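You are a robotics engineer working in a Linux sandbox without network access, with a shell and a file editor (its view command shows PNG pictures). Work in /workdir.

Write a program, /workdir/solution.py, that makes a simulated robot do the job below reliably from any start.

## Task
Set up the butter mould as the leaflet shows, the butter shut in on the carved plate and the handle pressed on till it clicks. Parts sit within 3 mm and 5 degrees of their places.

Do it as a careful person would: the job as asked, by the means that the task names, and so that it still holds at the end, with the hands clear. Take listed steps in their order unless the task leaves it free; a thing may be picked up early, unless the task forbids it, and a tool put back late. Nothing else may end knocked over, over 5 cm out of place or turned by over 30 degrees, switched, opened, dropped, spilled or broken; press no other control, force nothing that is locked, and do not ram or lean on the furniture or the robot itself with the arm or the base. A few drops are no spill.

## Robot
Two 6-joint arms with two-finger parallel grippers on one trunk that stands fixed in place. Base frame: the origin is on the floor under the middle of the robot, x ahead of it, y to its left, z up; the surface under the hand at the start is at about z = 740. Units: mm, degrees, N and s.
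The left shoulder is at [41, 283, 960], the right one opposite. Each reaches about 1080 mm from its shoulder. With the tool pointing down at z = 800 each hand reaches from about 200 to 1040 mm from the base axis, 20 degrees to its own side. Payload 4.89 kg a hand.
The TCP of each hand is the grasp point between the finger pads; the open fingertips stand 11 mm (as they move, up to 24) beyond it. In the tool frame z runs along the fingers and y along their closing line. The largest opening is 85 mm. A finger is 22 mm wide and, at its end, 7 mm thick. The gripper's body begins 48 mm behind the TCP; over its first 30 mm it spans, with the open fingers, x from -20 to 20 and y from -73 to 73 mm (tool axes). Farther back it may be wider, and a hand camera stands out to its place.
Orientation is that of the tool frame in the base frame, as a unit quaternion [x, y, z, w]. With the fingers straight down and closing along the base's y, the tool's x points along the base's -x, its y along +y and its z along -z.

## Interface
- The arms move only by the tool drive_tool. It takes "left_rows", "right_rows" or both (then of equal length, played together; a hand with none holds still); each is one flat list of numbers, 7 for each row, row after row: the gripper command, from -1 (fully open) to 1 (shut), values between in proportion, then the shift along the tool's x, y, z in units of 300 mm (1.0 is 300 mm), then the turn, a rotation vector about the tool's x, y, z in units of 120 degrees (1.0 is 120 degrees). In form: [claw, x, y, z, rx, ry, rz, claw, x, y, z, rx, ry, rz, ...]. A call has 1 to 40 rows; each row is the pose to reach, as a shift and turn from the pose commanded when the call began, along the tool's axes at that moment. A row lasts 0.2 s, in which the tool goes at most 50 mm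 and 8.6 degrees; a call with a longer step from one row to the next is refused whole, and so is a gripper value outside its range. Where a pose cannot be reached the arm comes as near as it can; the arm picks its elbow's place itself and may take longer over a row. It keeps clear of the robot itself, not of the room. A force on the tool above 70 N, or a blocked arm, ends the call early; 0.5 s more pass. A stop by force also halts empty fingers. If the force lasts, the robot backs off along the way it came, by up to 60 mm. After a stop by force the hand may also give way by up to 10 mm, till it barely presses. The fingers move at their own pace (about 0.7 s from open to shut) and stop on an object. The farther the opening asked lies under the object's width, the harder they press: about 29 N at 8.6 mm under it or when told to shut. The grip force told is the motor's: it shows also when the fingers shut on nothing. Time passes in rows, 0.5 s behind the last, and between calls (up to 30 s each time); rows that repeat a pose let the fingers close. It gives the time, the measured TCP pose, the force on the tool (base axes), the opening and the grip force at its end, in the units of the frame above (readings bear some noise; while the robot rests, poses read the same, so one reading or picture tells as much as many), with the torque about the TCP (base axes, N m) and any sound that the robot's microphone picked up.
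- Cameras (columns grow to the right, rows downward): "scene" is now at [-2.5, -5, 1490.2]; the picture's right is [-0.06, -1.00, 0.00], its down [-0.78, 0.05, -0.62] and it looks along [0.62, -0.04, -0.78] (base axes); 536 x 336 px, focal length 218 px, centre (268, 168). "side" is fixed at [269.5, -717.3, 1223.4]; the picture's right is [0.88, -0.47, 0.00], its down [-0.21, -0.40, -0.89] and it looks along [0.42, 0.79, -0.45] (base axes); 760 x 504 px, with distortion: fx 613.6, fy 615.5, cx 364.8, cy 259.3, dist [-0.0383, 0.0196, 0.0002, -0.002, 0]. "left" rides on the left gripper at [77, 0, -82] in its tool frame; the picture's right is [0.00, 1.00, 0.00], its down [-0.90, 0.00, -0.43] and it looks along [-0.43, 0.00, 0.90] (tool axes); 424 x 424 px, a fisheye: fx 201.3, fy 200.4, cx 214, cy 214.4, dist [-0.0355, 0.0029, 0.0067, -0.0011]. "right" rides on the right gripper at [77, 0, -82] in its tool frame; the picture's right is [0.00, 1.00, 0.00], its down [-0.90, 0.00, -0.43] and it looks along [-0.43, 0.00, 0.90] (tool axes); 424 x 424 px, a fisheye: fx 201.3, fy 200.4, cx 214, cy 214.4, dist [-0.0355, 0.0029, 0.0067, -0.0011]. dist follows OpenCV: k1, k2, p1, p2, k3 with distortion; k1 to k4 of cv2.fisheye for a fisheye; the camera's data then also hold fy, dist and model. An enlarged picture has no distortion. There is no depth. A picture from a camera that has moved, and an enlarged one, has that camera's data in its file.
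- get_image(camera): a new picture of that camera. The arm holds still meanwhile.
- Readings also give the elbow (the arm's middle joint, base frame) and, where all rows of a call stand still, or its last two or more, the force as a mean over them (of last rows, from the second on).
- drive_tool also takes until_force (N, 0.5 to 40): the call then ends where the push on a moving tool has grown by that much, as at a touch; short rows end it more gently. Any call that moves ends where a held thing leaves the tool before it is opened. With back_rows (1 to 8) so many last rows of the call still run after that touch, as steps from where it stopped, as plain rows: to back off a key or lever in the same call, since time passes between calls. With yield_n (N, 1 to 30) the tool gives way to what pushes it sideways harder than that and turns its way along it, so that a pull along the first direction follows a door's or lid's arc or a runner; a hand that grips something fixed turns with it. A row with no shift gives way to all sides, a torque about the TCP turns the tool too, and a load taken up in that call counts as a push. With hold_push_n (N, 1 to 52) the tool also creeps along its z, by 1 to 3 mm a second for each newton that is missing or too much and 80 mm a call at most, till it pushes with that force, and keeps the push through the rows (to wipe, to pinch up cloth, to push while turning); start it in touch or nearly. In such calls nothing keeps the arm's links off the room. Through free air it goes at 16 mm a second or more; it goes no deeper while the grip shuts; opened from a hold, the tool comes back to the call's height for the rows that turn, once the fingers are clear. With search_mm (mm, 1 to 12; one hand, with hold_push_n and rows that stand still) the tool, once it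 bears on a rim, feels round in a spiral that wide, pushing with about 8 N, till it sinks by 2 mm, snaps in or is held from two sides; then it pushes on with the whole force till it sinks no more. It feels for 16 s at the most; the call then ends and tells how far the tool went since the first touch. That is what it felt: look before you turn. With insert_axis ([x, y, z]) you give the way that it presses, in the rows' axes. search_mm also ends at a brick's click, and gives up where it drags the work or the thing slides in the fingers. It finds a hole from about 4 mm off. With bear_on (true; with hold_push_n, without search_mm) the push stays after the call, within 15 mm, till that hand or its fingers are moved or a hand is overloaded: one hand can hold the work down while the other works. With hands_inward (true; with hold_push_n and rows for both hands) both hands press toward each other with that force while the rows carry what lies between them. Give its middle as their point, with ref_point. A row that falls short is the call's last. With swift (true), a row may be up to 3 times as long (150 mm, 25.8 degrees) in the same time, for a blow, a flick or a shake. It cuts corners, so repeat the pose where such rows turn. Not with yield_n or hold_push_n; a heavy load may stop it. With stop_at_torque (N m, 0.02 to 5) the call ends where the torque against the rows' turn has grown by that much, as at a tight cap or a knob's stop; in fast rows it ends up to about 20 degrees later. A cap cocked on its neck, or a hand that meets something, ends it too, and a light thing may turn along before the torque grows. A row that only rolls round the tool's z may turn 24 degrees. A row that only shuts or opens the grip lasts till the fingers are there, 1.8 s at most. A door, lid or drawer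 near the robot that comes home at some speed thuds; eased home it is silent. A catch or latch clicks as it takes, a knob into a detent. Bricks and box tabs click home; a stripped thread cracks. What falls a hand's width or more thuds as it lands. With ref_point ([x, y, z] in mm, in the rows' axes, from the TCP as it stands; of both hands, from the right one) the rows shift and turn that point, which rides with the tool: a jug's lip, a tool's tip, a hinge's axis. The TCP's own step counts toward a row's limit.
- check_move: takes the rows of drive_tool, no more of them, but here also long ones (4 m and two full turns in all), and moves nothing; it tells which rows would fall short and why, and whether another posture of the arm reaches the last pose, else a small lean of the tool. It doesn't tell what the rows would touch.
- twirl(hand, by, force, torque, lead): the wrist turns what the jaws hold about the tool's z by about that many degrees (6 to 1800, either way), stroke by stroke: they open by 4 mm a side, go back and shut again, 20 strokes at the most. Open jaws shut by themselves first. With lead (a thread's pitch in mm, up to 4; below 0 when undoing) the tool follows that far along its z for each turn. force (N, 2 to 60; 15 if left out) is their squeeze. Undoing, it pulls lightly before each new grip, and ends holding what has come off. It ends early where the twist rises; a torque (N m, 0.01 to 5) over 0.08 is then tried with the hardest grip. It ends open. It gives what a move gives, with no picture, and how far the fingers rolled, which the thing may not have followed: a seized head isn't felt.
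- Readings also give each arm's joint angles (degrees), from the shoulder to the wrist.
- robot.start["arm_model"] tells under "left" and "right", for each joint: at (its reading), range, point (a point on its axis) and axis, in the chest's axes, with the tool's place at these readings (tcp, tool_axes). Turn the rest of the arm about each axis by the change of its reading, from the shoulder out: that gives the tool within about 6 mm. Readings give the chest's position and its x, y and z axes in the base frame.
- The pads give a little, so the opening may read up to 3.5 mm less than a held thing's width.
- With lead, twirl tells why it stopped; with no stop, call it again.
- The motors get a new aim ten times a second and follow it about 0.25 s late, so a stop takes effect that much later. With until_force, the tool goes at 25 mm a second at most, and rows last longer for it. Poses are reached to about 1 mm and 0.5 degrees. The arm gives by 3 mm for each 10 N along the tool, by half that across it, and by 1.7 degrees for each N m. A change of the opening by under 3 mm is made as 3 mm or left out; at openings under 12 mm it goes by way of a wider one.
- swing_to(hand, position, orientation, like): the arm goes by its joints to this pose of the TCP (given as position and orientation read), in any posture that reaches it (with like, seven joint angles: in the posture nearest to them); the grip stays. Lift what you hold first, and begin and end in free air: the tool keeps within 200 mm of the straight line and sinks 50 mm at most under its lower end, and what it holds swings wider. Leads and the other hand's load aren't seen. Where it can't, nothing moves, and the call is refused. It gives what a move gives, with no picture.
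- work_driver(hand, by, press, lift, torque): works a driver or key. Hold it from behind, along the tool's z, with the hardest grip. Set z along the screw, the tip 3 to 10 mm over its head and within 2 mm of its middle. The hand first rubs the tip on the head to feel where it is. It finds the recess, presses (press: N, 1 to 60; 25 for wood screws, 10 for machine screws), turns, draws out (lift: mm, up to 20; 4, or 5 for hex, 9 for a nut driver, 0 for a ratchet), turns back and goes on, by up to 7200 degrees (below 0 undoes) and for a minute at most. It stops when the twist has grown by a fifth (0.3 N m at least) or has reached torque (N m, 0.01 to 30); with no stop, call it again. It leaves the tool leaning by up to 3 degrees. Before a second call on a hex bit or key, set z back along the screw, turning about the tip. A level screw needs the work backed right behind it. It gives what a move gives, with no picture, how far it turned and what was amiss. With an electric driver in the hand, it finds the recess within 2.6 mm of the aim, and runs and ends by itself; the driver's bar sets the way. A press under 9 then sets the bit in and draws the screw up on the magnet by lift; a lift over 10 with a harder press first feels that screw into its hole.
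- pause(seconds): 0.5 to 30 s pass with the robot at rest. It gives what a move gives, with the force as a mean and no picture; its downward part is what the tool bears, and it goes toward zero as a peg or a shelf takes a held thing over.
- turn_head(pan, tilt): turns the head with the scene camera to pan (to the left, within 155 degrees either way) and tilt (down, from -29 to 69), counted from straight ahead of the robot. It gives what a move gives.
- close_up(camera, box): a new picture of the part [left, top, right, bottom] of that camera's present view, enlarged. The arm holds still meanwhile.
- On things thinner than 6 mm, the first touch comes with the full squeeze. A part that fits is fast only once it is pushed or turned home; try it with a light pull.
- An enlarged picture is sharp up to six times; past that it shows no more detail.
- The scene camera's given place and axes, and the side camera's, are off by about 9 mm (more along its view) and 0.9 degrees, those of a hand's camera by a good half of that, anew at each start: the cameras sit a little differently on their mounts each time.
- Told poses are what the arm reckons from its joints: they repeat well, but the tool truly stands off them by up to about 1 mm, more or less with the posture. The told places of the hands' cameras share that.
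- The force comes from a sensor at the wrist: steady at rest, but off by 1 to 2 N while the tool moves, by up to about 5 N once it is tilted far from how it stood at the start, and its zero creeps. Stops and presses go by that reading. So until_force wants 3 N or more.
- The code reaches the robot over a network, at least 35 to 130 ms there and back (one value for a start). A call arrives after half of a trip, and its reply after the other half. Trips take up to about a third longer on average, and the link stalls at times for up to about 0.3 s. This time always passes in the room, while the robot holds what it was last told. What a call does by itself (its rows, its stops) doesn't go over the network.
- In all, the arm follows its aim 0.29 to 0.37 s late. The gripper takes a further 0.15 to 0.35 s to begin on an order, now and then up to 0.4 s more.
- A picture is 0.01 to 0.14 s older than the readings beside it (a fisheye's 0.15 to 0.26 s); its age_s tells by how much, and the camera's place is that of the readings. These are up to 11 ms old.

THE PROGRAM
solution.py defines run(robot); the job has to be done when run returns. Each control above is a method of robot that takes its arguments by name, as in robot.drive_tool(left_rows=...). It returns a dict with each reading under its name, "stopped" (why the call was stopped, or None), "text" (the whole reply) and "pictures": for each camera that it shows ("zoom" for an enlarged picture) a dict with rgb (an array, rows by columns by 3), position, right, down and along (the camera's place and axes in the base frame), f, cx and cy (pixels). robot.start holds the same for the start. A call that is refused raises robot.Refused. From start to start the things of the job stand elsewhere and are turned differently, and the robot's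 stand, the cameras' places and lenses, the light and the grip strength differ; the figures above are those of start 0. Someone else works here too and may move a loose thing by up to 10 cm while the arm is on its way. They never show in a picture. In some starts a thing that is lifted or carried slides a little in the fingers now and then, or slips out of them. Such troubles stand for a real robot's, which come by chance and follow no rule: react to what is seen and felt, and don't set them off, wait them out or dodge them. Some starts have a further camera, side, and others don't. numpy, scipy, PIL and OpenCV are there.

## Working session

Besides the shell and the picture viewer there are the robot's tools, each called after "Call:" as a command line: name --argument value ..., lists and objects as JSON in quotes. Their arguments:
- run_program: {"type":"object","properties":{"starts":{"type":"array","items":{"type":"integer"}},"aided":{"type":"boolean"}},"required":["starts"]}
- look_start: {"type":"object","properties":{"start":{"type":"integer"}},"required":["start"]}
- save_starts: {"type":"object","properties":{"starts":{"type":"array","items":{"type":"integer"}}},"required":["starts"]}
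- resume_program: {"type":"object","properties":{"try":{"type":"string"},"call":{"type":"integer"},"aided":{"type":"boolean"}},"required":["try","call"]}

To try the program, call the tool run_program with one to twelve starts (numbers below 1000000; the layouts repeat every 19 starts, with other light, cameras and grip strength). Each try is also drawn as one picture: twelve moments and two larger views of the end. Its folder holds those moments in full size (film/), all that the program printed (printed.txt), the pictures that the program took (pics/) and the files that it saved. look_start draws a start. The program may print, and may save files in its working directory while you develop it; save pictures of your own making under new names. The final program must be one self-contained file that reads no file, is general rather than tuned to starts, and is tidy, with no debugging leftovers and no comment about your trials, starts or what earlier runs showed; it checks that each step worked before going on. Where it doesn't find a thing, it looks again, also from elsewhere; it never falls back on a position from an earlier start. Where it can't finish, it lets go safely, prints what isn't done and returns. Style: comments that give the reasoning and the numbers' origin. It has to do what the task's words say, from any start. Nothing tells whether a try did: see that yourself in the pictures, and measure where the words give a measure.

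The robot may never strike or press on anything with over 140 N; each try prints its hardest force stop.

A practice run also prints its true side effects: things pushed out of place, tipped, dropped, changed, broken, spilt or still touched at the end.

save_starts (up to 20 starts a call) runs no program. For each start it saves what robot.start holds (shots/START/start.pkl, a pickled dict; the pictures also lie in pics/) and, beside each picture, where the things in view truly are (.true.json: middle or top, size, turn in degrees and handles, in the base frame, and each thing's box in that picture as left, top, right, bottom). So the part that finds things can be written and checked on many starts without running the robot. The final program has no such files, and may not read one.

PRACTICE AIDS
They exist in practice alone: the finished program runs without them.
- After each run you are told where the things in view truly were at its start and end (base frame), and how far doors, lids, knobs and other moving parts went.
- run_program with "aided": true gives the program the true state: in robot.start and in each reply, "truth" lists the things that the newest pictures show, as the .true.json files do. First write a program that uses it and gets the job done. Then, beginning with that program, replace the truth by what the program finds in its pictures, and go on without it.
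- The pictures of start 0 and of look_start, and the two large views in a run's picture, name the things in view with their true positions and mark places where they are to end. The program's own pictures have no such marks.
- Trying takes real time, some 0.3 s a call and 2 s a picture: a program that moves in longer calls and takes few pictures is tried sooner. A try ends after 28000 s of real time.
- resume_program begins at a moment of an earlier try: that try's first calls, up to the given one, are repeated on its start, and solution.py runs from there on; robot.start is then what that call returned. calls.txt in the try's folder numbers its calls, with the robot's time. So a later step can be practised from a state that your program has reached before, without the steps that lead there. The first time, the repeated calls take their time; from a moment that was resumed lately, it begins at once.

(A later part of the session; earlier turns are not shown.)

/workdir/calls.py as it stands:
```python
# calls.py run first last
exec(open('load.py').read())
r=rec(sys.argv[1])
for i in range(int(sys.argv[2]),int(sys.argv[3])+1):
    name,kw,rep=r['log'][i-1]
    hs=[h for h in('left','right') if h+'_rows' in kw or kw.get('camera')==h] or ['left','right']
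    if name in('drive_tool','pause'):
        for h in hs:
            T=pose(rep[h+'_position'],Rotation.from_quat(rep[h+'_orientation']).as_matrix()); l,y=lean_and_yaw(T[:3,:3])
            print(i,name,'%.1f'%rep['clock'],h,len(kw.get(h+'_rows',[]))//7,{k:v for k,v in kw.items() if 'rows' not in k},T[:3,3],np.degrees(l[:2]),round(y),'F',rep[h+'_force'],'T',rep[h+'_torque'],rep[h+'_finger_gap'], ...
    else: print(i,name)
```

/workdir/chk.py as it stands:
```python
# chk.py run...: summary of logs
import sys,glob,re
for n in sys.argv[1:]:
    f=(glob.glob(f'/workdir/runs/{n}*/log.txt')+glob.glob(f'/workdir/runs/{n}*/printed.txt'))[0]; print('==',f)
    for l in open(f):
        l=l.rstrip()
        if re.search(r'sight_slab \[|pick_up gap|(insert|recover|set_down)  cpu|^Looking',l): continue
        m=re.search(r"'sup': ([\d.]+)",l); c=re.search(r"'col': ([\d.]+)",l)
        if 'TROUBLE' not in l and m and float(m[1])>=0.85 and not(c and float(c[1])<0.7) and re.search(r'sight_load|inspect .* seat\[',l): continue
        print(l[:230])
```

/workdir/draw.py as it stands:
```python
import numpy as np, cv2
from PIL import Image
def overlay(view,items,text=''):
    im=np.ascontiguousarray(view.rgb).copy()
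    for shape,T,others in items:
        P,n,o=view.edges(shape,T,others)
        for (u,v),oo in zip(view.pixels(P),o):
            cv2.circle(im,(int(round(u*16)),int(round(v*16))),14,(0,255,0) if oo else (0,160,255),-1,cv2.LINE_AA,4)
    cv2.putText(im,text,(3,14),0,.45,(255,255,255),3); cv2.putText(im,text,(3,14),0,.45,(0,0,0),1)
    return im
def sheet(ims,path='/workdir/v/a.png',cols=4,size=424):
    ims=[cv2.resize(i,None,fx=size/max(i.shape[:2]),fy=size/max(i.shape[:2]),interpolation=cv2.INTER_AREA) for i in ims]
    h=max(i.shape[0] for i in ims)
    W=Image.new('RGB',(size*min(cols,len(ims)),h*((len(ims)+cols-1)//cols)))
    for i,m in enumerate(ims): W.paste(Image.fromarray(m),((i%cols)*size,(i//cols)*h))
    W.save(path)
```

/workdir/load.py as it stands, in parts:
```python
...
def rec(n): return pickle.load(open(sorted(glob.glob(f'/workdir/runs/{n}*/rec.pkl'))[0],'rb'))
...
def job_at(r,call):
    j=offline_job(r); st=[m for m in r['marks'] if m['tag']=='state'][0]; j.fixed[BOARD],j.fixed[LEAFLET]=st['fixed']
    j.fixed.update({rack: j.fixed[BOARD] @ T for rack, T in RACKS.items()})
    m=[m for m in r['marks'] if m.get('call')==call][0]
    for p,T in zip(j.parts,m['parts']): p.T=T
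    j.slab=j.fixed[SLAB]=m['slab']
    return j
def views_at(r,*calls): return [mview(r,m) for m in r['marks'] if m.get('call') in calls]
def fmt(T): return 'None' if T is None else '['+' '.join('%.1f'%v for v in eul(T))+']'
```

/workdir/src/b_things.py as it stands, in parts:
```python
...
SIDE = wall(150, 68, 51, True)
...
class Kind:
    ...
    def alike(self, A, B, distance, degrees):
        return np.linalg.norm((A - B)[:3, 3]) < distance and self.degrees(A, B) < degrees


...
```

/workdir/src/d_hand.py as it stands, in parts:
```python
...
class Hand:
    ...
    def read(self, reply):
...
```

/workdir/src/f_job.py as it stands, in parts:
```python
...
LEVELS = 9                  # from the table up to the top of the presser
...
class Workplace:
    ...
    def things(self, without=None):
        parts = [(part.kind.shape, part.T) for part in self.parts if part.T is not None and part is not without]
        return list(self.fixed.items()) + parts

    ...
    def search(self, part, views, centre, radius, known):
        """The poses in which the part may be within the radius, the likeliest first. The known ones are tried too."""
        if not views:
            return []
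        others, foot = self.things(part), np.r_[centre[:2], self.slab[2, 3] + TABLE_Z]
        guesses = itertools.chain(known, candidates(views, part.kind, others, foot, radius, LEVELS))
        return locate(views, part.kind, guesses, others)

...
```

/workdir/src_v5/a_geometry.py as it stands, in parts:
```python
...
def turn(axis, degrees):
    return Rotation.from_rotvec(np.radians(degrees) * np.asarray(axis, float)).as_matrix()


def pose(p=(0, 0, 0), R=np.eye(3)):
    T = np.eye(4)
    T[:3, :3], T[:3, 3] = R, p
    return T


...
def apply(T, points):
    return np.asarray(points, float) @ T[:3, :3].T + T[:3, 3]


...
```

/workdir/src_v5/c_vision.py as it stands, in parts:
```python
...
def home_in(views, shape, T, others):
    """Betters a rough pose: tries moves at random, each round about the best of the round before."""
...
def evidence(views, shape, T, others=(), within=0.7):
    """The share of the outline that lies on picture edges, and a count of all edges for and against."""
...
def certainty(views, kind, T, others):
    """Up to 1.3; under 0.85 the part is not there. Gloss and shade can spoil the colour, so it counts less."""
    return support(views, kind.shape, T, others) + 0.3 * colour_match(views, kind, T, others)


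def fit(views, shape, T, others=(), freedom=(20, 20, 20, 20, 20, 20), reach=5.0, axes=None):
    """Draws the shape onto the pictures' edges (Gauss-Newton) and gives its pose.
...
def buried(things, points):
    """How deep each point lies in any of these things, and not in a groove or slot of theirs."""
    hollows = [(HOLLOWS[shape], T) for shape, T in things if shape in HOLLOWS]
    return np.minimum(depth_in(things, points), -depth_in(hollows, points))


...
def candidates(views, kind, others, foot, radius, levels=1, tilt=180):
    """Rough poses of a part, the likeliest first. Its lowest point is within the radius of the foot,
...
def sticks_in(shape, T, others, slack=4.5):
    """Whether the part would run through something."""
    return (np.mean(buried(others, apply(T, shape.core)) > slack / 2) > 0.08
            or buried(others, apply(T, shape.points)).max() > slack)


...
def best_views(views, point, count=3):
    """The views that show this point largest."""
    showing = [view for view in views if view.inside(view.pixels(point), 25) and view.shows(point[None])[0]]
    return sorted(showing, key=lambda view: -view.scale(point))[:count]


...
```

Call:
run_program --starts '[68,54,59,62,51,56]'

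```text
start 68: the program ran to its end; ended at 633 s after 340 calls; force stops 0; side effects: none; picture: runs/032_start68/film.png
truly, at the start (base frame, mm): carved plate middle [594.0, -232.0, 761.0], turned -18.0 degrees; long mould side middle [595.0, 250.0, 786.0], turned -90.0 degrees; short mould end middle [720.0, 250.0, 780.0], turned -90.0 degrees; long mould side middle [655.0, 250.0, 786.0], turned -90.0 degrees; short mould end middle [780.0, 250.0, 780.0], turned -90.0 degrees; cold butter pat middle [730.0, -100.0, 769.0], turned 170.0 degrees; mould presser middle [758.0, -214.0, 771.0], turned 28.0 degrees; presser handle middle [826.0, -47.0, 773.0], turned -34.0 degrees; grooved marble slab middle [635.0, 50.0, 765.0], turned -90.0 degrees; butter board middle [685.0, 50.0, 752.0], turned -90.0 degrees
truly, at the end (base frame, mm): carved plate middle [635.0, 50.0, 779.0], turned -90.0 degrees; long mould side middle [606.0, 50.0, 800.0], turned -90.0 degrees; short mould end middle [635.0, -1.0, 806.0], turned 0.0 degrees; long mould side middle [664.0, 50.0, 800.0], turned -90.0 degrees; short mould end middle [635.0, 101.0, 806.0], turned 0.0 degrees; cold butter pat middle [633.0, 51.0, 805.0], turned 90.0 degrees; mould presser middle [636.0, 51.0, 841.0], turned 90.0 degrees; presser handle middle [636.0, 51.0, 865.0], turned -30.0 degrees
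truly, parts that move: linen top drawer slides from 0 (shut) to 230 (open) mm: 0 at the start, 0 to 0 on the way, 0 at the end; linen second drawer slides from 0 (shut) to 230 (open) mm: -0 at the start, -0 to -0 on the way, -0 at the end
Looking again, as the carved plate slipped out of the fingers.
Looking again, as the fingers did not close on the carved plate as they should.
Looking again, as the carved plate slipped out of the fingers.
The mould is set up and the handle has clicked.

start 54: the program ran to its end; ended at 567 s after 317 calls; force stops 0; side effects: none; picture: runs/032_start54/film.png
truly, at the start (base frame, mm): carved plate middle [977.0, -222.0, 761.0], turned 81.0 degrees; long mould side middle [745.0, 150.0, 786.0], turned -90.0 degrees; short mould end middle [870.0, 150.0, 780.0], turned -90.0 degrees; long mould side middle [805.0, 150.0, 786.0], turned -90.0 degrees; short mould end middle [930.0, 150.0, 780.0], turned -90.0 degrees; cold butter pat middle [856.0, -217.0, 769.0], turned -34.0 degrees; mould presser middle [728.0, -244.0, 771.0], turned 7.0 degrees; presser handle middle [828.0, -323.0, 773.0], turned 119.0 degrees; grooved marble slab middle [785.0, -50.0, 765.0], turned -90.0 degrees; butter board middle [835.0, -50.0, 752.0], turned -90.0 degrees
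truly, at the end (base frame, mm): carved plate middle [785.0, -50.0, 779.0], turned 90.0 degrees; long mould side middle [756.0, -50.0, 800.0], turned -90.0 degrees; short mould end middle [785.0, -101.0, 806.0], turned 0.0 degrees; long mould side middle [814.0, -50.0, 800.0], turned -90.0 degrees; short mould end middle [785.0, 1.0, 806.0], turned 0.0 degrees; cold butter pat middle [785.0, -50.0, 805.0], turned -90.0 degrees; mould presser middle [786.0, -50.0, 841.0], turned 90.0 degrees; presser handle middle [786.0, -50.0, 865.0], turned 129.0 degrees
truly, parts that move: linen top drawer slides from 0 (shut) to 230 (open) mm: 0 at the start, 0 to 0 on the way, 0 at the end; linen second drawer slides from 0 (shut) to 230 (open) mm: -0 at the start, -0 to -0 on the way, -0 at the end
Looking again, as the carved plate slipped out of the fingers.
Looking again, as the short end did not go into its seat.
The mould is set up and the handle has clicked.

start 59: the program ran to its end; ended at 530 s after 298 calls; force stops 0; side effects: none; picture: runs/032_start59/film.png
truly, at the start (base frame, mm): carved plate middle [696.0, -134.0, 761.0], turned 168.0 degrees; long mould side middle [745.0, 250.0, 786.0], turned -90.0 degrees; short mould end middle [870.0, 250.0, 780.0], turned -90.0 degrees; long mould side middle [805.0, 250.0, 786.0], turned -90.0 degrees; short mould end middle [930.0, 250.0, 780.0], turned -90.0 degrees; cold butter pat middle [834.0, -92.0, 769.0], turned 14.0 degrees; mould presser middle [951.0, -215.0, 771.0], turned 180.0 degrees; presser handle middle [895.0, 13.0, 773.0], turned -144.0 degrees; grooved marble slab middle [785.0, 50.0, 765.0], turned -90.0 degrees; butter board middle [835.0, 50.0, 752.0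], turned -90.0 degrees
truly, at the end (base frame, mm): carved plate middle [786.0, 49.0, 779.0], turned 90.0 degrees; long mould side middle [756.0, 49.0, 800.0], turned -90.0 degrees; short mould end middle [785.0, -2.0, 806.0], turned 180.0 degrees; long mould side middle [815.0, 49.0, 800.0], turned -90.0 degrees; short mould end middle [785.0, 101.0, 806.0], turned -180.0 degrees; cold butter pat middle [787.0, 48.0, 805.0], turned 90.0 degrees; mould presser middle [786.0, 49.0, 841.0], turned -90.0 degrees; presser handle middle [786.0, 49.0, 865.0], turned -151.0 degrees
truly, parts that move: linen top drawer slides from 0 (shut) to 230 (open) mm: 0 at the start, 0 to 0 on the way, 0 at the end; linen second drawer slides from 0 (shut) to 230 (open) mm: -0 at the start, -0 to -0 on the way, -0 at the end
The mould is set up and the handle has clicked.

start 62: the program ran to its end; ended at 694 s after 327 calls; force stops 0; side effects: none; picture: runs/032_start62/film.png
truly, at the start (base frame, mm): carved plate middle [658.0, -115.0, 761.0], turned 96.0 degrees; long mould side middle [695.0, 300.0, 786.0], turned -90.0 degrees; short mould end middle [820.0, 300.0, 780.0], turned -90.0 degrees; long mould side middle [755.0, 300.0, 786.0], turned -90.0 degrees; short mould end middle [880.0, 300.0, 780.0], turned -90.0 degrees; cold butter pat middle [948.0, -132.0, 764.0], turned 89.0 degrees; mould presser middle [854.0, -35.0, 771.0], turned -106.0 degrees; presser handle middle [855.0, 131.0, 773.0], turned -27.0 degrees; grooved marble slab middle [735.0, 100.0, 765.0], turned -90.0 degrees; butter board middle [785.0, 100.0, 752.0], turned -90.0 degrees
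truly, at the end (base frame, mm): carved plate middle [735.0, 100.0, 779.0], turned 90.0 degrees; long mould side middle [706.0, 100.0, 800.0], turned -90.0 degrees; short mould end middle [735.0, 49.0, 806.0], turned -180.0 degrees; long mould side middle [764.0, 100.0, 800.0], turned -90.0 degrees; short mould end middle [735.0, 150.0, 806.0], turned 0.0 degrees; cold butter pat middle [956.0, -134.0, 764.0], turned 81.0 degrees; mould presser middle [854.0, -35.0, 771.0], turned -106.0 degrees; presser handle middle [855.0, 131.0, 773.0], turned -27.0 degrees; butter mould leaflet middle [1062.0, 147.0, 873.0], turned -92.0 degrees; glass middle [1240.0, -330.0, 948.0], turned -90.0 degrees; butter board middle [785.0, 100.0, 752.0], turned -90.0 degrees; grooved marble slab middle [735.0, 100.0, 765.0], turned -90.0 degrees; linen top drawer middle [934.0, -515.0, 754.0], slid to 0.0 (shut 0.0, open 230.0)
truly, parts that move: linen top drawer slides from 0 (shut) to 230 (open) mm: 0 at the start, 0 to 0 on the way, 0 at the end; linen second drawer slides from 0 (shut) to 230 (open) mm: -0 at the start, -0 to -0 on the way, -0 at the end
Looking again, as the butter slipped out of the fingers.
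Looking again, as the butter slipped out of the fingers.
Looking again, as the butter slipped out of the fingers.
Looking again, as the butter slipped out of the fingers.
Looking again, as there is no way to take the butter.
ENOUGH

start 51: the program ran to its end; ended at 342 s after 129 calls; force stops 0; side effects: none; picture: runs/032_start51/film.png
truly, at the start (base frame, mm): carved plate middle [916.0, -208.0, 761.0], turned 125.0 degrees; long mould side middle [745.0, 200.0, 786.0], turned -90.0 degrees; short mould end middle [870.0, 200.0, 780.0], turned -90.0 degrees; long mould side middle [805.0, 200.0, 786.0], turned -90.0 degrees; short mould end middle [930.0, 200.0, 780.0], turned -90.0 degrees; cold butter pat middle [788.0, -168.0, 769.0], turned -152.0 degrees; mould presser middle [921.0, 22.0, 771.0], turned -109.0 degrees; presser handle middle [548.0, -165.0, 758.0], turned -104.0 degrees; grooved marble slab middle [785.0, 0.0, 765.0], turned -90.0 degrees; butter board middle [835.0, 0.0, 752.0], turned -90.0 degrees
truly, at the end (base frame, mm): carved plate middle [785.0, 0.0, 779.0], turned 90.0 degrees; long mould side middle [738.0, 200.0, 786.0], turned -90.0 degrees; short mould end middle [870.0, 200.0, 780.0], turned -90.0 degrees; long mould side middle [777.0, 161.0, 784.0], turned -92.0 degrees; short mould end middle [930.0, 200.0, 780.0], turned -90.0 degrees; cold butter pat middle [788.0, -168.0, 769.0], turned -152.0 degrees; mould presser middle [921.0, 22.0, 771.0], turned -109.0 degrees; presser handle middle [548.0, -165.0, 758.0], turned -104.0 degrees
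truly, parts that move: linen top drawer slides from 0 (shut) to 230 (open) mm: 0 at the start, 0 to 0 on the way, 0 at the end
Looking again, as the long side slipped out of the fingers.
The long side was not found.
Stopping, as the long side could not be put in its seat.
Not done: the long side is not in its seat; the long side is not in its seat; the short end is not in its seat; the short end is not in its seat; the butter is not in its seat; the presser is not in its seat; the handle is not in its seat; the handle is not pressed on.

start 56: the program ran to its end; ended at 549 s after 302 calls; force stops 0; side effects: none; picture: runs/032_start56/film.png
truly, at the start (base frame, mm): carved plate middle [702.0, -169.0, 761.0], turned -101.0 degrees; long mould side middle [695.0, 300.0, 786.0], turned -90.0 degrees; short mould end middle [820.0, 300.0, 780.0], turned -90.0 degrees; long mould side middle [755.0, 300.0, 786.0], turned -90.0 degrees; short mould end middle [880.0, 300.0, 780.0], turned -90.0 degrees; cold butter pat middle [584.0, -70.0, 757.0], turned -149.0 degrees; mould presser middle [865.0, -107.0, 771.0], turned -73.0 degrees; presser handle middle [571.0, 97.0, 761.0], turned -31.0 degrees; grooved marble slab middle [735.0, 100.0, 765.0], turned -90.0 degrees; butter board middle [785.0, 100.0, 752.0], turned -90.0 degrees
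truly, at the end (base frame, mm): carved plate middle [735.0, 100.0, 779.0], turned -90.0 degrees; long mould side middle [707.0, 100.0, 800.0], turned -90.0 degrees; short mould end middle [736.0, 49.0, 806.0], turned 0.0 degrees; long mould side middle [765.0, 100.0, 800.0], turned -90.0 degrees; short mould end middle [736.0, 152.0, 806.0], turned 0.0 degrees; cold butter pat middle [737.0, 102.0, 805.0], turned -90.0 degrees; mould presser middle [738.0, 100.0, 841.0], turned -90.0 degrees; presser handle middle [738.0, 100.0, 865.0], turned 56.0 degrees
truly, parts that move: linen top drawer slides from 0 (shut) to 230 (open) mm: 0 at the start, 0 to 0 on the way, 0 at the end
The mould is set up and the handle has clicked.
```

```bash
cd /workdir; python3 chk.py 032_start62 | cut -c1-240 | tail -32; python3 chk.py 032_start51 | cut -c1-300
```

```text
134   245 sight_load held [-0.4 0.1 29.8 -180.0 -0.0 -179.9] seat[0.2 0.2 61.6 0.1 0.3 0.0] {'col': 0.48, 'sup': 0.97, 'rgb': '0.13 0.42 -0.52 -0.06 -0.86 -0.47'} F 0.5 sq 39.9 cpu 1
138   252 sight_load held [-0.3 0.1 29.7 180.0 0.0 -179.9] seat[0.4 -0.0 -0.7 0.1 0.1 0.0] {'col': 0.5, 'sup': 0.98, 'rgb': '0.16 0.42 -0.53 -0.10 -0.98 -0.62'} F 4.5 sq 39.9 cpu 1
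149   269 inspect short end True [879.8 298.8 781.4 -0.4 -0.3 90.0] {'sup': 0.92, 'col': 1.0, 'rgb': '0.35 0.47 -0.57 -0.35 -0.83 -0.61'} cpu 0
150   269 plan left seat=True up=[0. 0. 1.] roll=0 w=10 open=34 lean=0 yaw=-90 held=[-0.0 0.0 29.9 180.0 0.0 0.0] cpu 0
158   286 sight_load held [0.1 0.1 30.8 179.9 -0.9 0.0] seat[-0.9 0.1 79.2 0.1 -0.7 -179.7] {'col': 0.37, 'sup': 0.97, 'rgb': '0.10 0.44 -0.49 -0.04 -1.07 -0.58'} F 0.1 sq 39.7 cpu 1
161   289 sight_load held [-0.0 0.1 30.6 179.9 -0.2 0.0] seat[0.6 0.1 62.5 0.0 -0.6 179.8] {'col': 0.42, 'sup': 0.97, 'rgb': '0.09 0.43 -0.49 -0.03 -1.00 -0.53'} F -0.1 sq 39.9 cpu 0
165   296 sight_load held [-0.0 0.1 30.4 -179.9 -0.1 0.0] seat[-0.2 -0.3 -0.8 0.2 -0.3 179.8] {'col': 0.45, 'sup': 1.0, 'rgb': '0.12 0.44 -0.48 -0.05 -1.07 -0.62'} F 3.2 sq 40.5 cpu 0
176   313 astray ['seat[0.5 -0.4 -0.6 -0.4 1.2 -0.8]', 'seat[-0.2 0.3 -0.6 0.3 0.1 0.2]', 'seat[-0.1 0.6 -1.0 0.9 0.3 -0.0]', 'seat[0.3 -0.2 -1.1 -0.2 -0.3 0.0]', 'seat[-0.3 -0.5 -1.1 -0.0 0.2 -180.0]'] cpu 0
183   327 inspect butter True [948.6 -132.1 764.9 28.1 -0.1 89.4] {'sup': 0.99, 'col': 0.96, 'rgb': '0.05 0.09 -0.48 -0.33 0.00 0.15'} cpu 1
186   327 plan right seat=False up=[0. 0. 1.] roll=-32 w=45 open=85 lean=21 yaw=-103 held=[-45.0 -0.0 3.8 -145.6 -20.2 -13.3] cpu 29
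   [199] stopped in row 3 (right hand): the held thing left the tool
199   381 pick_up TROUBLE the butter slipped out of the fingers {'sup': 1.0, 'col': 0.99, 'rgb': '0.06 0.11 -0.53 -0.39 -0.29 0.04'}
209   402 search butter[953.1 -134.2 765.6 24.4 1.0 86.0] cpu 10
215   422 inspect butter True [954.0 -133.6 764.2 23.5 0.1 86.4] {'sup': 0.98, 'col': 0.98, 'rgb': '0.06 0.09 -0.47 -0.37 -0.10 0.13'} cpu 0
216   422 plan right seat=False up=[0. 0. 1.] roll=-24 w=45 open=85 lean=16 yaw=-101 held=[-18.0 -0.0 16.6 -154.9 -16.4 -7.5] cpu 14
   [229] stopped in row 3 (right hand): the held thing left the tool
229   459 pick_up TROUBLE the butter slipped out of the fingers {'sup': 1.0, 'col': 0.99, 'rgb': '0.05 0.11 -0.51 -0.37 -0.38 0.11'}
239   482 search butter[954.3 -134.6 765.3 23.5 0.1 85.0] cpu 3
245   495 inspect butter True [954.9 -133.8 764.0 23.6 0.1 85.0] {'sup': 0.98, 'col': 0.98, 'rgb': '0.06 0.09 -0.46 -0.37 -0.08 0.10'} cpu 0
246   495 plan right seat=False up=[0. 0. 1.] roll=-24 w=45 open=85 lean=16 yaw=-102 held=[-18.0 -0.0 16.6 -154.9 -16.4 -7.5] cpu 12
   [257] stopped in row 3 (right hand): the held thing left the tool
257   528 pick_up TROUBLE the butter slipped out of the fingers {'sup': 1.0, 'col': 0.99, 'rgb': '0.05 0.11 -0.51 -0.38 -0.43 0.08'}
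267   550 search butter[955.5 -134.8 765.4 23.7 0.7 82.6] cpu 4
273   564 inspect butter True [956.3 -133.7 764.4 24.0 1.1 82.8] {'sup': 0.91, 'col': 0.98, 'rgb': '0.05 0.08 -0.45 -0.37 -0.11 0.17'} cpu 0
274   564 plan right seat=False up=[0. 0. 1.] roll=-24 w=45 open=85 lean=15 yaw=-105 held=[-9.0 -0.0 18.6 -154.9 -16.4 -7.5] cpu 7
   [285] stopped in row 3 (right hand): the held thing left the tool
285   592 pick_up TROUBLE the butter slipped out of the fingers {'sup': 1.0, 'col': 1.0, 'rgb': '0.05 0.09 -0.49 -0.37 -0.29 0.06'}
295   615 search butter[955.5 -134.4 765.9 24.9 0.5 81.3] cpu 4
301   629 inspect butter True [956.4 -133.9 764.3 24.8 0.1 81.5] {'sup': 0.99, 'col': 0.98, 'rgb': '0.06 0.08 -0.45 -0.36 0.04 0.15'} cpu 0
310   629 plan TROUBLE there is no way to take the butter {'sup': 0.99, 'col': 0.98, 'rgb': '0.06 0.08 -0.45 -0.36 0.04 0.15'}
318   677 inspect butter True [956.3 -133.8 764.4 24.9 0.1 81.4] {'sup': 0.96, 'col': 0.98, 'rgb': '0.06 0.08 -0.46 -0.36 -0.06 0.15'} cpu 1
327   677 plan TROUBLE there is no way to take the butter {'sup': 0.96, 'col': 0.98, 'rgb': '0.06 0.08 -0.46 -0.36 -0.06 0.15'}
== /workdir/runs/032_start51/log.txt
 11    21 calibrate right True [1.1 -6.2 -6.8 0.1 0.0 -0.5] slab [784.9 0.6 778.7 0.0 0.0 -0.2] white [181. 172. 165.] cpu 0
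 18    38 calibrate left True [-3.0 0.5 3.5 -0.1 0.0 0.4] slab [784.8 0.1 777.5 0.0 0.0 -0.1] white [187. 171. 160.] cpu 0
 35    67 take_stock board [50.3 0.2 -38.1 0.0 0.0 -0.0] leaflet [263.8 25.2 -38.0 0.0 -0.0 -3.5] carved plate[916.0 -207.6 760.9 -0.9 0.0 124.5] butter[788.0 -167.2 769.3 -1.0 0.3 27.7] presser[921.5 22.3 769.8 2.6 0.1 71.2] hand
 39    96 inspect carved plate True [916.0 -207.4 761.5 -0.4 -0.4 124.7] {'sup': 1.0, 'col': 0.98, 'rgb': '0.32 0.38 -0.41 -0.31 -0.76 -0.52'} cpu 0
 40    96 plan right seat=True up=[0. 0. 1.] roll=0 w=46 open=70 lean=1 yaw=-55 held=[-0.0 0.0 23.6 180.0 0.0 0.0] cpu 2
 67   142 inspect long side True [804.8 200.3 785.7 -0.1 -0.3 90.1] {'sup': 0.85, 'col': 0.93, 'rgb': '0.18 0.35 -0.56 -0.33 -1.11 -0.26'} cpu 0
 68   142 plan left seat=True up=[0. 0. 1.] roll=0 w=10 open=34 lean=0 yaw=-90 held=[-0.0 -0.0 35.9 180.0 0.0 0.0] cpu 1
   [75] stopped in row 6 (left hand): the held thing left the tool
 75   157 insert TROUBLE the long side slipped out of the fingers {'col': 0.78, 'sup': 0.96, 'rgb': '0.20 0.29 -0.39 -0.33 -1.84 -0.33'}
 83   170 search long side[960.2 63.7 833.7 133.7 -22.9 108.8] cpu 15
 90   199 search long side[981.0 33.9 785.2 -166.1 -0.4 -90.3] cpu 11
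 90   199 inspect long side False None {'sup': 0.46, 'col': 0.99, 'rgb': '0.18 0.21 -0.38 -0.33 -0.66 -0.41'} cpu 11
115   255 search long side[981.1 0.4 799.5 -100.5 -44.3 -169.7] [972.0 17.9 810.7 -101.6 -44.1 -166.9] cpu 29
122   297 search long side cpu 14
122   297 inspect long side False None {'sup': 0.41, 'col': 0.02, 'rgb': '0.00 0.02 -0.01 0.01 -0.26 -0.03'} cpu 14
128   323 search long side cpu 15
128   323 inspect long side False None {'sup': 0.25, 'col': 0.22, 'rgb': '-0.01 0.20 -0.38 0.02 -0.58 -0.06'} cpu 15
```

```bash
cd /workdir && cut -c1-200 runs/032_start56/log.txt | awk '$1>=176' | grep -v -E "pick_up gap"; head -2 runs/032_start56/log.txt | cut -c1-200
```

```text
176   326 sight_slab [0.2 0.2 0.1 0.0 -0.0 0.0] {'sup': 1.0} cpu 0
176   326 astray ['seat[0.1 -0.4 -0.4 -1.4 0.1 0.3]', 'seat[-0.2 -0.1 -0.3 0.1 -0.2 0.1]', 'seat[-0.2 0.3 -0.6 0.3 0.0 0.1]', 'seat[-0.0 -0.2 -0.7 0.2 0.0 -179.9]', 'seat[0.0 0.0 -0.6 -0.1 -0.0 -179.7
182   339 inspect butter True [584.1 -69.3 758.1 -0.5 0.1 30.9] {'sup': 1.0, 'col': 0.98, 'rgb': '0.06 0.08 -0.46 -0.36 0.10 0.19'} cpu 0
183   339 plan left seat=True up=[0. 0. 1.] roll=0 w=45 open=69 lean=1 yaw=31 held=[-0.0 0.0 23.7 180.0 0.0 180.0] cpu 1
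190   352 sight_load held [0.4 0.4 24.4 180.0 0.4 -179.8] [583.7 -68.7 787.2 -0.1 -0.5 31.0] {'col': 0.91, 'sup': 1.0, 'rgb': '0.06 0.09 -0.47 -0.34 -0.15 0.07'} F -1.9 sq 3.8 cpu 0
192   357 sight_load held [0.3 0.6 24.9 180.0 1.4 -179.9] seat[-0.1 -0.1 67.6 -0.1 -0.9 -0.0] {'col': 0.76, 'sup': 1.0, 'rgb': '0.07 0.20 -0.53 -0.41 -0.80 0.07'} F -1.8 sq 4.4 cpu 0
193   357 sight_slab [-0.1 -0.0 0.1 0.0 -0.0 -0.0] {'sup': 1.0} cpu 0
195   359 sight_load held [0.4 0.4 24.2 -180.0 -0.1 -179.9] seat[0.1 0.0 52.4 -0.1 1.4 0.0] {'col': 0.76, 'sup': 1.0, 'rgb': '0.07 0.18 -0.53 -0.42 -0.71 0.20'} F -1.6 sq 3.7 cpu 0
196   359 sight_slab [-0.3 -0.1 -0.1 0.0 0.0 0.0] {'sup': 1.0} cpu 0
199   364 sight_load held [0.5 0.4 24.2 -180.0 0.3 -180.0] seat[-0.8 0.3 29.2 0.1 -0.5 0.0] {'col': 0.79, 'sup': 0.97, 'rgb': '0.07 0.18 -0.54 -0.42 -0.72 0.11'} F -1.2 sq 3.5 cpu 0
200   364 sight_slab [-0.2 -0.2 -0.0 0.0 -0.0 -0.0] {'sup': 1.0} cpu 0
202   368 insert  cpu 1
209   382 sight_slab [0.2 -0.0 0.0 0.0 0.0 -0.0] {'sup': 1.0} cpu 0
209   382 inspect butter True seat[2.3 0.8 -0.4 1.2 -0.2 0.4] {'sup': 1.0} cpu 0
214   393 inspect presser True [864.9 -107.2 770.5 0.1 0.2 -72.4] {'sup': 0.96, 'col': 0.92, 'rgb': '0.13 0.18 -0.32 -0.25 -0.31 -0.11'} cpu 0
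215   393 plan right seat=True up=[0. 0. 1.] roll=0 w=46 open=70 lean=0 yaw=-72 held=[0.0 0.0 13.6 180.0 0.0 180.0] cpu 2
221   408 sight_load held [0.1 -0.0 14.6 179.9 0.2 179.9] [865.4 -107.5 800.0 0.1 0.2 -72.4] {'col': 0.99, 'sup': 1.0, 'rgb': '0.15 0.23 -0.37 -0.29 -0.95 -0.15'} F -0.8 sq 44.5 cpu 0
223   412 sight_load held [0.2 0.0 14.6 179.9 0.3 -179.9] seat[0.6 0.2 34.6 0.1 0.2 179.9] {'col': 0.92, 'sup': 0.98, 'rgb': '0.16 0.25 -0.36 -0.27 -1.13 -0.21'} F -0.1 sq 44.2 cpu 0
224   412 sight_slab [0.1 0.1 0.2 0.0 -0.0 0.0] {'sup': 1.0} cpu 0
226   414 sight_load held [0.1 0.0 14.7 179.8 0.3 -179.7] seat[-0.5 0.4 17.6 -0.0 -0.3 179.6] {'col': 0.93, 'sup': 0.99, 'rgb': '0.16 0.25 -0.37 -0.28 -1.10 -0.18'} F -0.5 sq 44.4 cpu 1
227   414 sight_slab [0.2 -0.0 -0.0 -0.0 -0.0 0.1] {'sup': 1.0} cpu 0
230   419 sight_load held [-0.0 0.0 14.7 179.8 0.3 -179.7] seat[-0.3 -0.6 1.5 -0.0 0.2 180.0] {'col': 0.96, 'sup': 1.0, 'rgb': '0.15 0.26 -0.37 -0.28 -1.16 -0.22'} F -0.4 sq 44.1 cpu 0
231   419 sight_slab [0.2 -0.0 -0.2 -0.0 -0.0 0.0] {'sup': 1.0} cpu 0
233   422 insert  cpu 2
238   433 sight_slab [0.5 0.0 -0.1 -0.0 -0.0 0.0] {'sup': 0.99} cpu 0
238   433 inspect presser True seat[0.2 -1.3 -1.2 1.9 0.5 179.7] {'sup': 0.99} cpu 0
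242   441 inspect handle True [571.0 98.0 761.9 -180.0 0.2 142.0] {'sup': 1.0, 'col': 0.86, 'rgb': '0.34 0.46 -0.55 -0.38 -1.54 -0.38'} cpu 0
243   441 plan left seat=False up=[-0.97  0.    0.24] roll=0 w=26 open=50 lean=42 yaw=7 held=[9.0 0.0 27.7 0.0 -42.0 -180.0] cpu 1
249   453 sight_load held [8.5 0.2 27.0 -0.0 -41.4 180.0] [570.0 97.7 792.5 -179.7 -0.8 7.1] {'col': 1.0, 'sup': 0.91, 'rgb': '0.36 0.42 -0.51 -0.36 -1.14 -0.85'} F -0.4 sq 45.0 cpu 0
251   458 sight_load held [8.8 0.4 25.7 0.0 -45.7 180.0] [537.0 260.3 780.3 0.3 72.0 -179.7] {'col': 0.91, 'sup': 0.97, 'rgb': '0.36 0.47 -0.52 -0.34 -1.28 -0.87'} F -2.2 sq 44.4 cpu 0
254   464 set_down  cpu 1
258   472 inspect handle True [535.7 265.8 758.1 0.0 75.0 175.9] {'sup': 0.93, 'col': 0.93, 'rgb': '0.31 0.42 -0.46 -0.25 -0.84 -0.48'} cpu 0
260   475 plan right seat=True up=[0. 0. 1.] roll=0 w=38 open=62 lean=57 yaw=176 held=[0.0 0.0 16.5 180.0 -18.0 180.0] cpu 0
267   491 sight_load held [0.1 0.2 15.4 -180.0 -17.1 180.0] [534.0 265.0 788.5 0.1 74.1 176.2] {'col': 0.97, 'sup': 1.0, 'rgb': '0.32 0.41 -0.50 -0.27 -1.31 -0.61'} F 0.1 sq 44.9 cpu 0
270   500 sight_load held [0.3 0.2 15.1 -179.9 -17.2 180.0] seat[1.0 -0.5 38.1 0.1 0.1 0.1] {'col': 0.83, 'sup': 0.95, 'rgb': '0.21 0.40 -0.49 -0.18 -0.99 -0.60'} F 0.6 sq 44.2 cpu 0
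271   500 sight_slab [0.3 0.2 -0.0 -0.0 -0.0 0.0] {'sup': 1.0} cpu 0
273   503 sight_load held [0.2 0.1 15.2 -179.9 -16.9 179.9] seat[1.4 0.0 21.7 0.1 -0.1 0.0] {'col': 0.83, 'sup': 0.97, 'rgb': '0.21 0.40 -0.47 -0.19 -0.92 -0.49'} F 0.0 sq 44.9 cpu 0
274   503 sight_slab [0.2 0.3 0.0 -0.0 -0.0 0.0] {'sup': 1.0} cpu 0
277   507 sight_load held [0.2 0.1 15.2 -179.9 -16.9 179.9] seat[1.2 -0.2 12.6 0.1 -0.1 0.1] {'col': 0.83, 'sup': 1.0, 'rgb': '0.21 0.40 -0.48 -0.18 -1.00 -0.57'} F 0.0 sq 44.4 cpu 1
278   507 sight_slab [0.3 0.1 0.0 -0.0 -0.0 0.1] {'sup': 1.0} cpu 0
280   509 sight_load held [0.3 0.1 15.2 -179.9 -16.9 179.9] seat[0.9 0.2 22.6 0.1 -0.1 -0.4] {'col': 0.83, 'sup': 0.98, 'rgb': '0.22 0.40 -0.47 -0.18 -0.97 -0.55'} F -0.4 sq 44.6 cpu 1
281   509 sight_slab [0.1 0.2 -0.1 -0.0 -0.0 0.0] {'sup': 1.0} cpu 0
284   514 sight_load held [0.2 0.1 15.4 -179.9 -16.9 179.9] seat[1.6 0.4 1.9 0.1 -0.4 -0.4] {'col': 1.0, 'sup': 0.97, 'rgb': '0.33 0.40 -0.50 -0.39 -1.04 -0.72'} F 2.1 sq 44.5 cpu 0
285   514 sight_slab [0.2 0.2 -0.2 0.0 -0.0 0.0] {'sup': 1.0} cpu 0
287   518 insert  cpu 3
292   529 sight_slab [0.1 0.0 0.0 0.0 -0.0 0.2] {'sup': 0.55} cpu 0
292   529 inspect handle True seat[2.4 0.2 1.1 0.0 0.6 138.3] {'sup': 0.55} cpu 0
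   [296] heard: snap
297   539 press True cpu 0
301   545 sight_slab [0.3 -0.1 0.2 0.0 -0.0 -0.0] {'sup': 1.0} cpu 0
301   545 astray ['seat[0.1 -0.4 -0.4 -1.4 0.1 0.3]', 'seat[0.6 -1.0 -0.0 1.4 -0.2 0.2]', 'seat[0.6 -0.8 -0.4 1.2 0.0 0.0]', 'seat[0.9 0.6 -0.4 0.1 -0.0 180.0]', 'seat[0.8 1.0 -0.3 0.2 -0.1 -180.0]', 
 11    21 calibrate left True [2.3 6.9 -8.2 0.2 0.1 0.3] slab [735.2 100.2 779.0 0.0 -0.0 -0.0] white [166. 164. 169.] cpu 0
 18    37 calibrate right True [3.5 4.1 -3.3 0.0 -0.2 -0.1] slab [734.9 99.6 778.2 0.0 -0.0 0.0] white [221. 220. 225.] cpu 0
```

```bash
cd /workdir
python3 - <<'EOF'
exec(open('load.py').read())
r=rec('032_start51')
ms=[m for m in r['marks'] if 'call' in m and 76<=m['call']<=115]
print([m['call'] for m in ms])
ims=[cv2.resize(r['log'][m['call']-1][2]['pictures']['zoom']['rgb'],(500,500)) for m in ms[:6]]
cv2.imwrite('v/a.png',np.vstack([np.hstack(ims[i:i+3]) for i in range(0,len(ims),3)])[...,::-1])
EOF
python3 calls.py 032_start51 72 78 | cut -c1-220
```

```text
[79, 81, 83, 86, 88, 90, 92, 94, 96, 98, 100, 102, 105, 107, 109, 111, 113, 115]
72 drive_tool 152.8 left 1 {} [805.  199.7 820.6] [ 0.08 -0.08] -90 F [-0.2, -0.2, -0.3] T [0.03, -0.03, 0.02] 9.9 29.8 
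73 drive_tool 154.7 left 6 {} [805.4 199.9 851.2] [ 0.08 -0.08] -90 F [-0.3, 0.2, -1.1] T [-0.03, -0.03, -0.01] 9.9 29.7 
74 close_up
75 drive_tool 157.0 left 12 {} [811.5  59.1 890.5] [ 0.57 -0.08] -90 F [-0.2, 0.0, 0.3] T [0.0, -0.01, -0.01] 0.0 22.2 stopped in row 6 (left hand): the held thing left the tool; the commanded pose is now the measured on
76 drive_tool 158.5 left 1 {} [811.6  59.  890.3] [ 0.41 -0.08] -90 F [-0.4, 0.2, 0.0] T [-0.03, -0.05, 0.0] 13.9 0.1 
77 drive_tool 160.0 left 4 {} [811.5  58.  941.1] [ 0.41 -0.08] -90 F [0.2, 0.0, -0.5] T [0.01, 0.03, 0.0] 13.9 0.0 
78 drive_tool 162.1 left 7 {} [799.4 118.7 985.2] [-14.58  -3.86] -75 F [-0.2, 0.4, -0.7] T [-0.09, -0.04, 0.01] 84.7 0.1 
```

View /workdir/v/a.png

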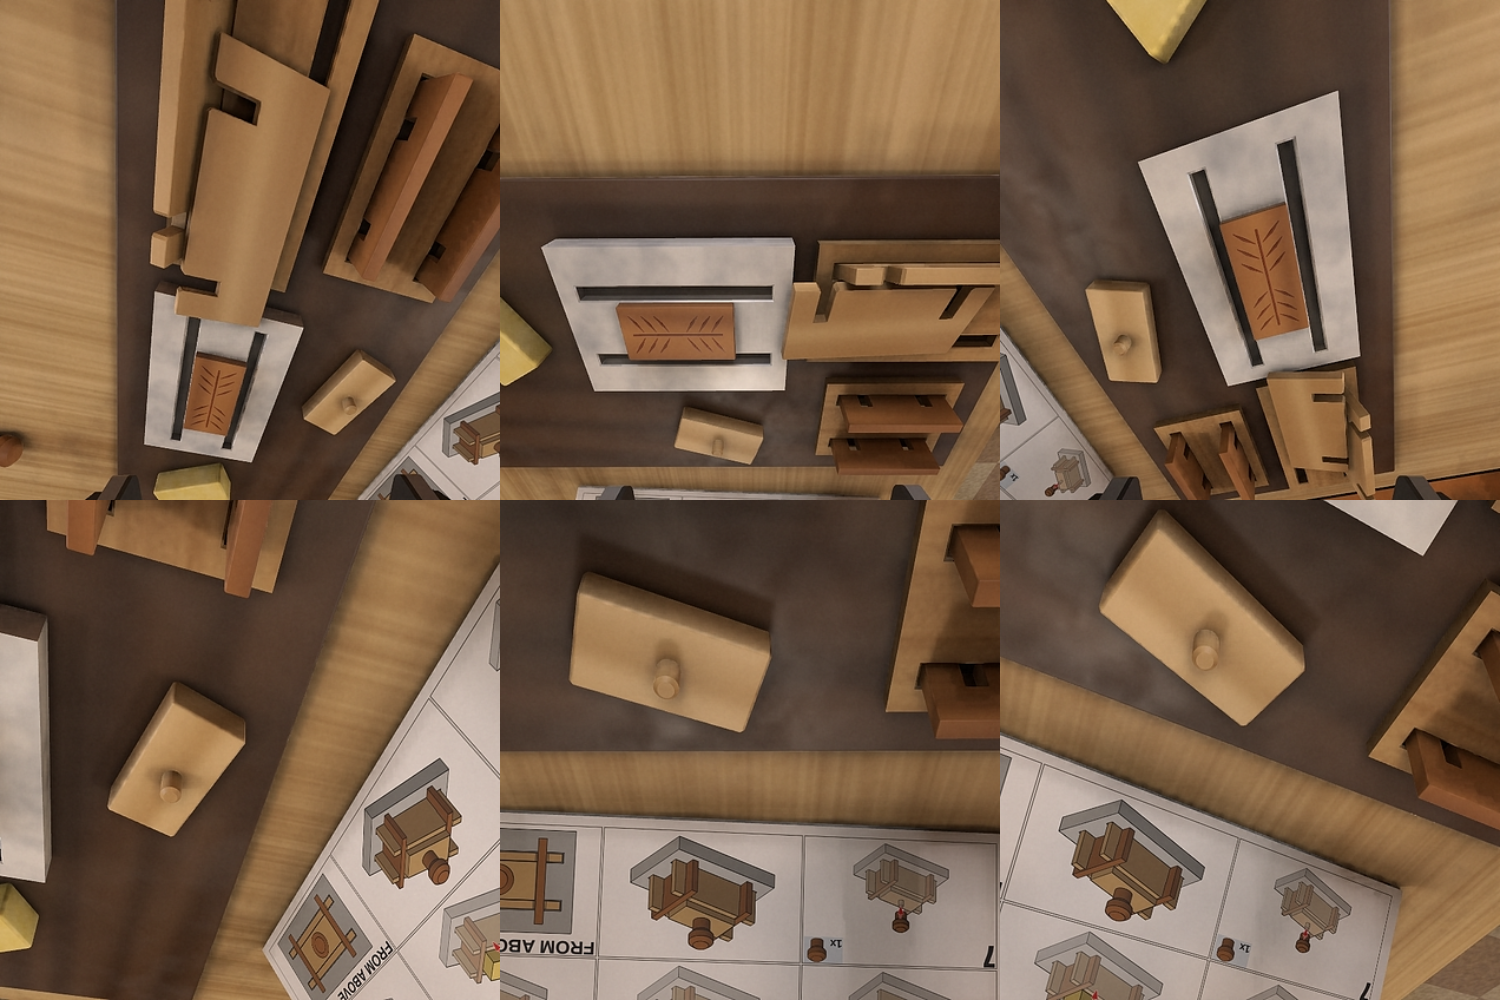

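```bash
cd /workdir && cat > t35.py <<'EOF'
exec(open('load.py').read())
r=rec('032_start51'); j=job_at(r,83); vs=views_at(r,79,81,83); p=j.parts[1]; p.T=None
print([fmt(q.T) for q in j.parts])
nb=j.parts[2]
others=j.things(nb)
T0=nb.T; near=best_views(vs,T0[:3,3])
print('old',certainty(near,nb.kind,T0,others))
T=fit(near,SIDE,home_in(near,SIDE,T0,others),others,reach=3); print(fmt(T),certainty(near,nb.kind,T,others),evidence(near,SIDE,T,others))
others=j.things(p)
best=None
for tilt in (45,55,65):
    G=pose((777,161,784),turn(Z,88)@turn(X,-tilt)); 
    U=fit(near,SIDE,home_in(near,SIDE,G,[]),[],reach=3); print(tilt,fmt(U),certainty(near,p.kind,U,[]),evidence(near,SIDE,U,[]),'with others',evidence(near,SIDE,U,others),sticks_in(SIDE,U,others),buried(others,apply(U,SIDE.points)).max())
    if best is None or certainty(near,p.kind,U,[])>certainty(near,p.kind,best,[]): best=U
for upd in (0,1):
    if upd: nb.T=T
    others=j.things(p); centre=np.array([811.5,59,740.])
    for i,C in enumerate(itertools.islice(candidates(vs,p.kind,others,centre,150,LEVELS),300)):
        if i<6 or p.kind.alike(C,best,20,30): print(upd,i,fmt(C),sticks_in(SIDE,C,others,10),p.kind.alike(C,best,20,30))
    print([fmt(x) for x in j.search(p,vs,centre,150,[])])
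pickle.dump((T,best),open('/tmp/51.pkl','wb'))
EOF
python3 t35.py
```

```text
['[785.7 0.6 779.3 -0.3 0.4 89.7]', 'None', '[745.5 200.3 785.4 0.0 -0.0 89.9]', '[870.5 200.1 779.4 0.0 -0.0 89.9]', '[930.5 200.0 779.4 0.0 -0.0 89.9]', '[788.0 -167.2 769.3 -1.0 0.3 27.7]', '[921.5 22.3 769.8 2.6 0.1 71.2]', '[547.3 -163.9 757.3 -44.4 75.1 -39.1]']
old 0.5161380146316548
[738.5 200.4 786.3 -13.2 -0.2 89.8] 1.2333745864948424 (np.float64(0.9452987519821318), np.float64(215.94275089643423))
45 [777.1 161.2 783.8 -73.3 6.8 88.3] 1.0967410884577515 (np.float64(0.8009785197455169), np.float64(326.771063495127)) with others (np.float64(0.9208211143695014), np.float64(302.32494709570733)) True 4.950395315644311
55 [777.0 161.2 783.8 -73.3 6.8 88.3] 1.0968448152521995 (np.float64(0.8010650505999473), np.float64(326.64583316041353)) with others (np.float64(0.9178885630498533), np.float64(300.86041129343675)) True 4.929223850723416
65 [777.1 161.2 783.8 -73.3 6.8 88.3] 1.09887538567374 (np.float64(0.8031168104727057), np.float64(329.23921925563764)) with others (np.float64(0.9208211143695014), np.float64(302.67048763480204)) True 4.952110706990247
0 0 [779.8 160.3 789.9 75.0 -9.0 -92.5] False True
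0 1 [779.8 160.3 775.2 75.0 -18.0 -91.5] False True
0 2 [779.8 160.3 794.7 -90.0 -9.0 89.2] False True
0 3 [773.5 160.3 805.9 -90.0 -18.0 92.6] False False
0 4 [773.5 160.3 797.5 -60.0 -9.0 89.2] False True
0 5 [767.2 160.3 784.9 60.0 -9.0 -83.6] False True
0 6 [773.5 160.3 777.3 -75.0 -9.0 80.2] False True
0 26 [767.2 160.3 767.9 90.0 -18.0 -82.2] False True
0 46 [773.5 160.3 783.0 -90.0 0.0 96.9] False True
0 76 [773.5 160.3 800.5 75.0 -18.0 -100.7] False True
['[958.8 59.3 835.0 -132.2 -26.2 -119.8]']
1 0 [779.8 160.3 789.9 75.0 -9.0 -92.5] False True
1 1 [779.8 160.3 775.2 75.0 -18.0 -91.5] False True
1 2 [779.8 160.3 794.7 -90.0 -9.0 89.2] False True
1 3 [773.5 160.3 797.5 -60.0 -9.0 89.2] False True
1 4 [773.5 160.3 805.9 -90.0 -18.0 92.6] False False
1 5 [767.2 160.3 784.9 60.0 -9.0 -83.6] False True
1 8 [773.5 160.3 777.3 -75.0 -9.0 80.2] False True
1 31 [767.2 160.3 767.9 90.0 -18.0 -82.2] False True
1 188 [779.8 166.7 798.0 75.0 -27.0 -83.3] False True
1 228 [773.5 166.7 791.8 60.0 -27.0 -93.2] False True
['[777.0 161.3 783.8 73.3 -6.8 -91.7]', '[958.8 59.3 835.0 -132.2 -26.2 -119.8]']
```

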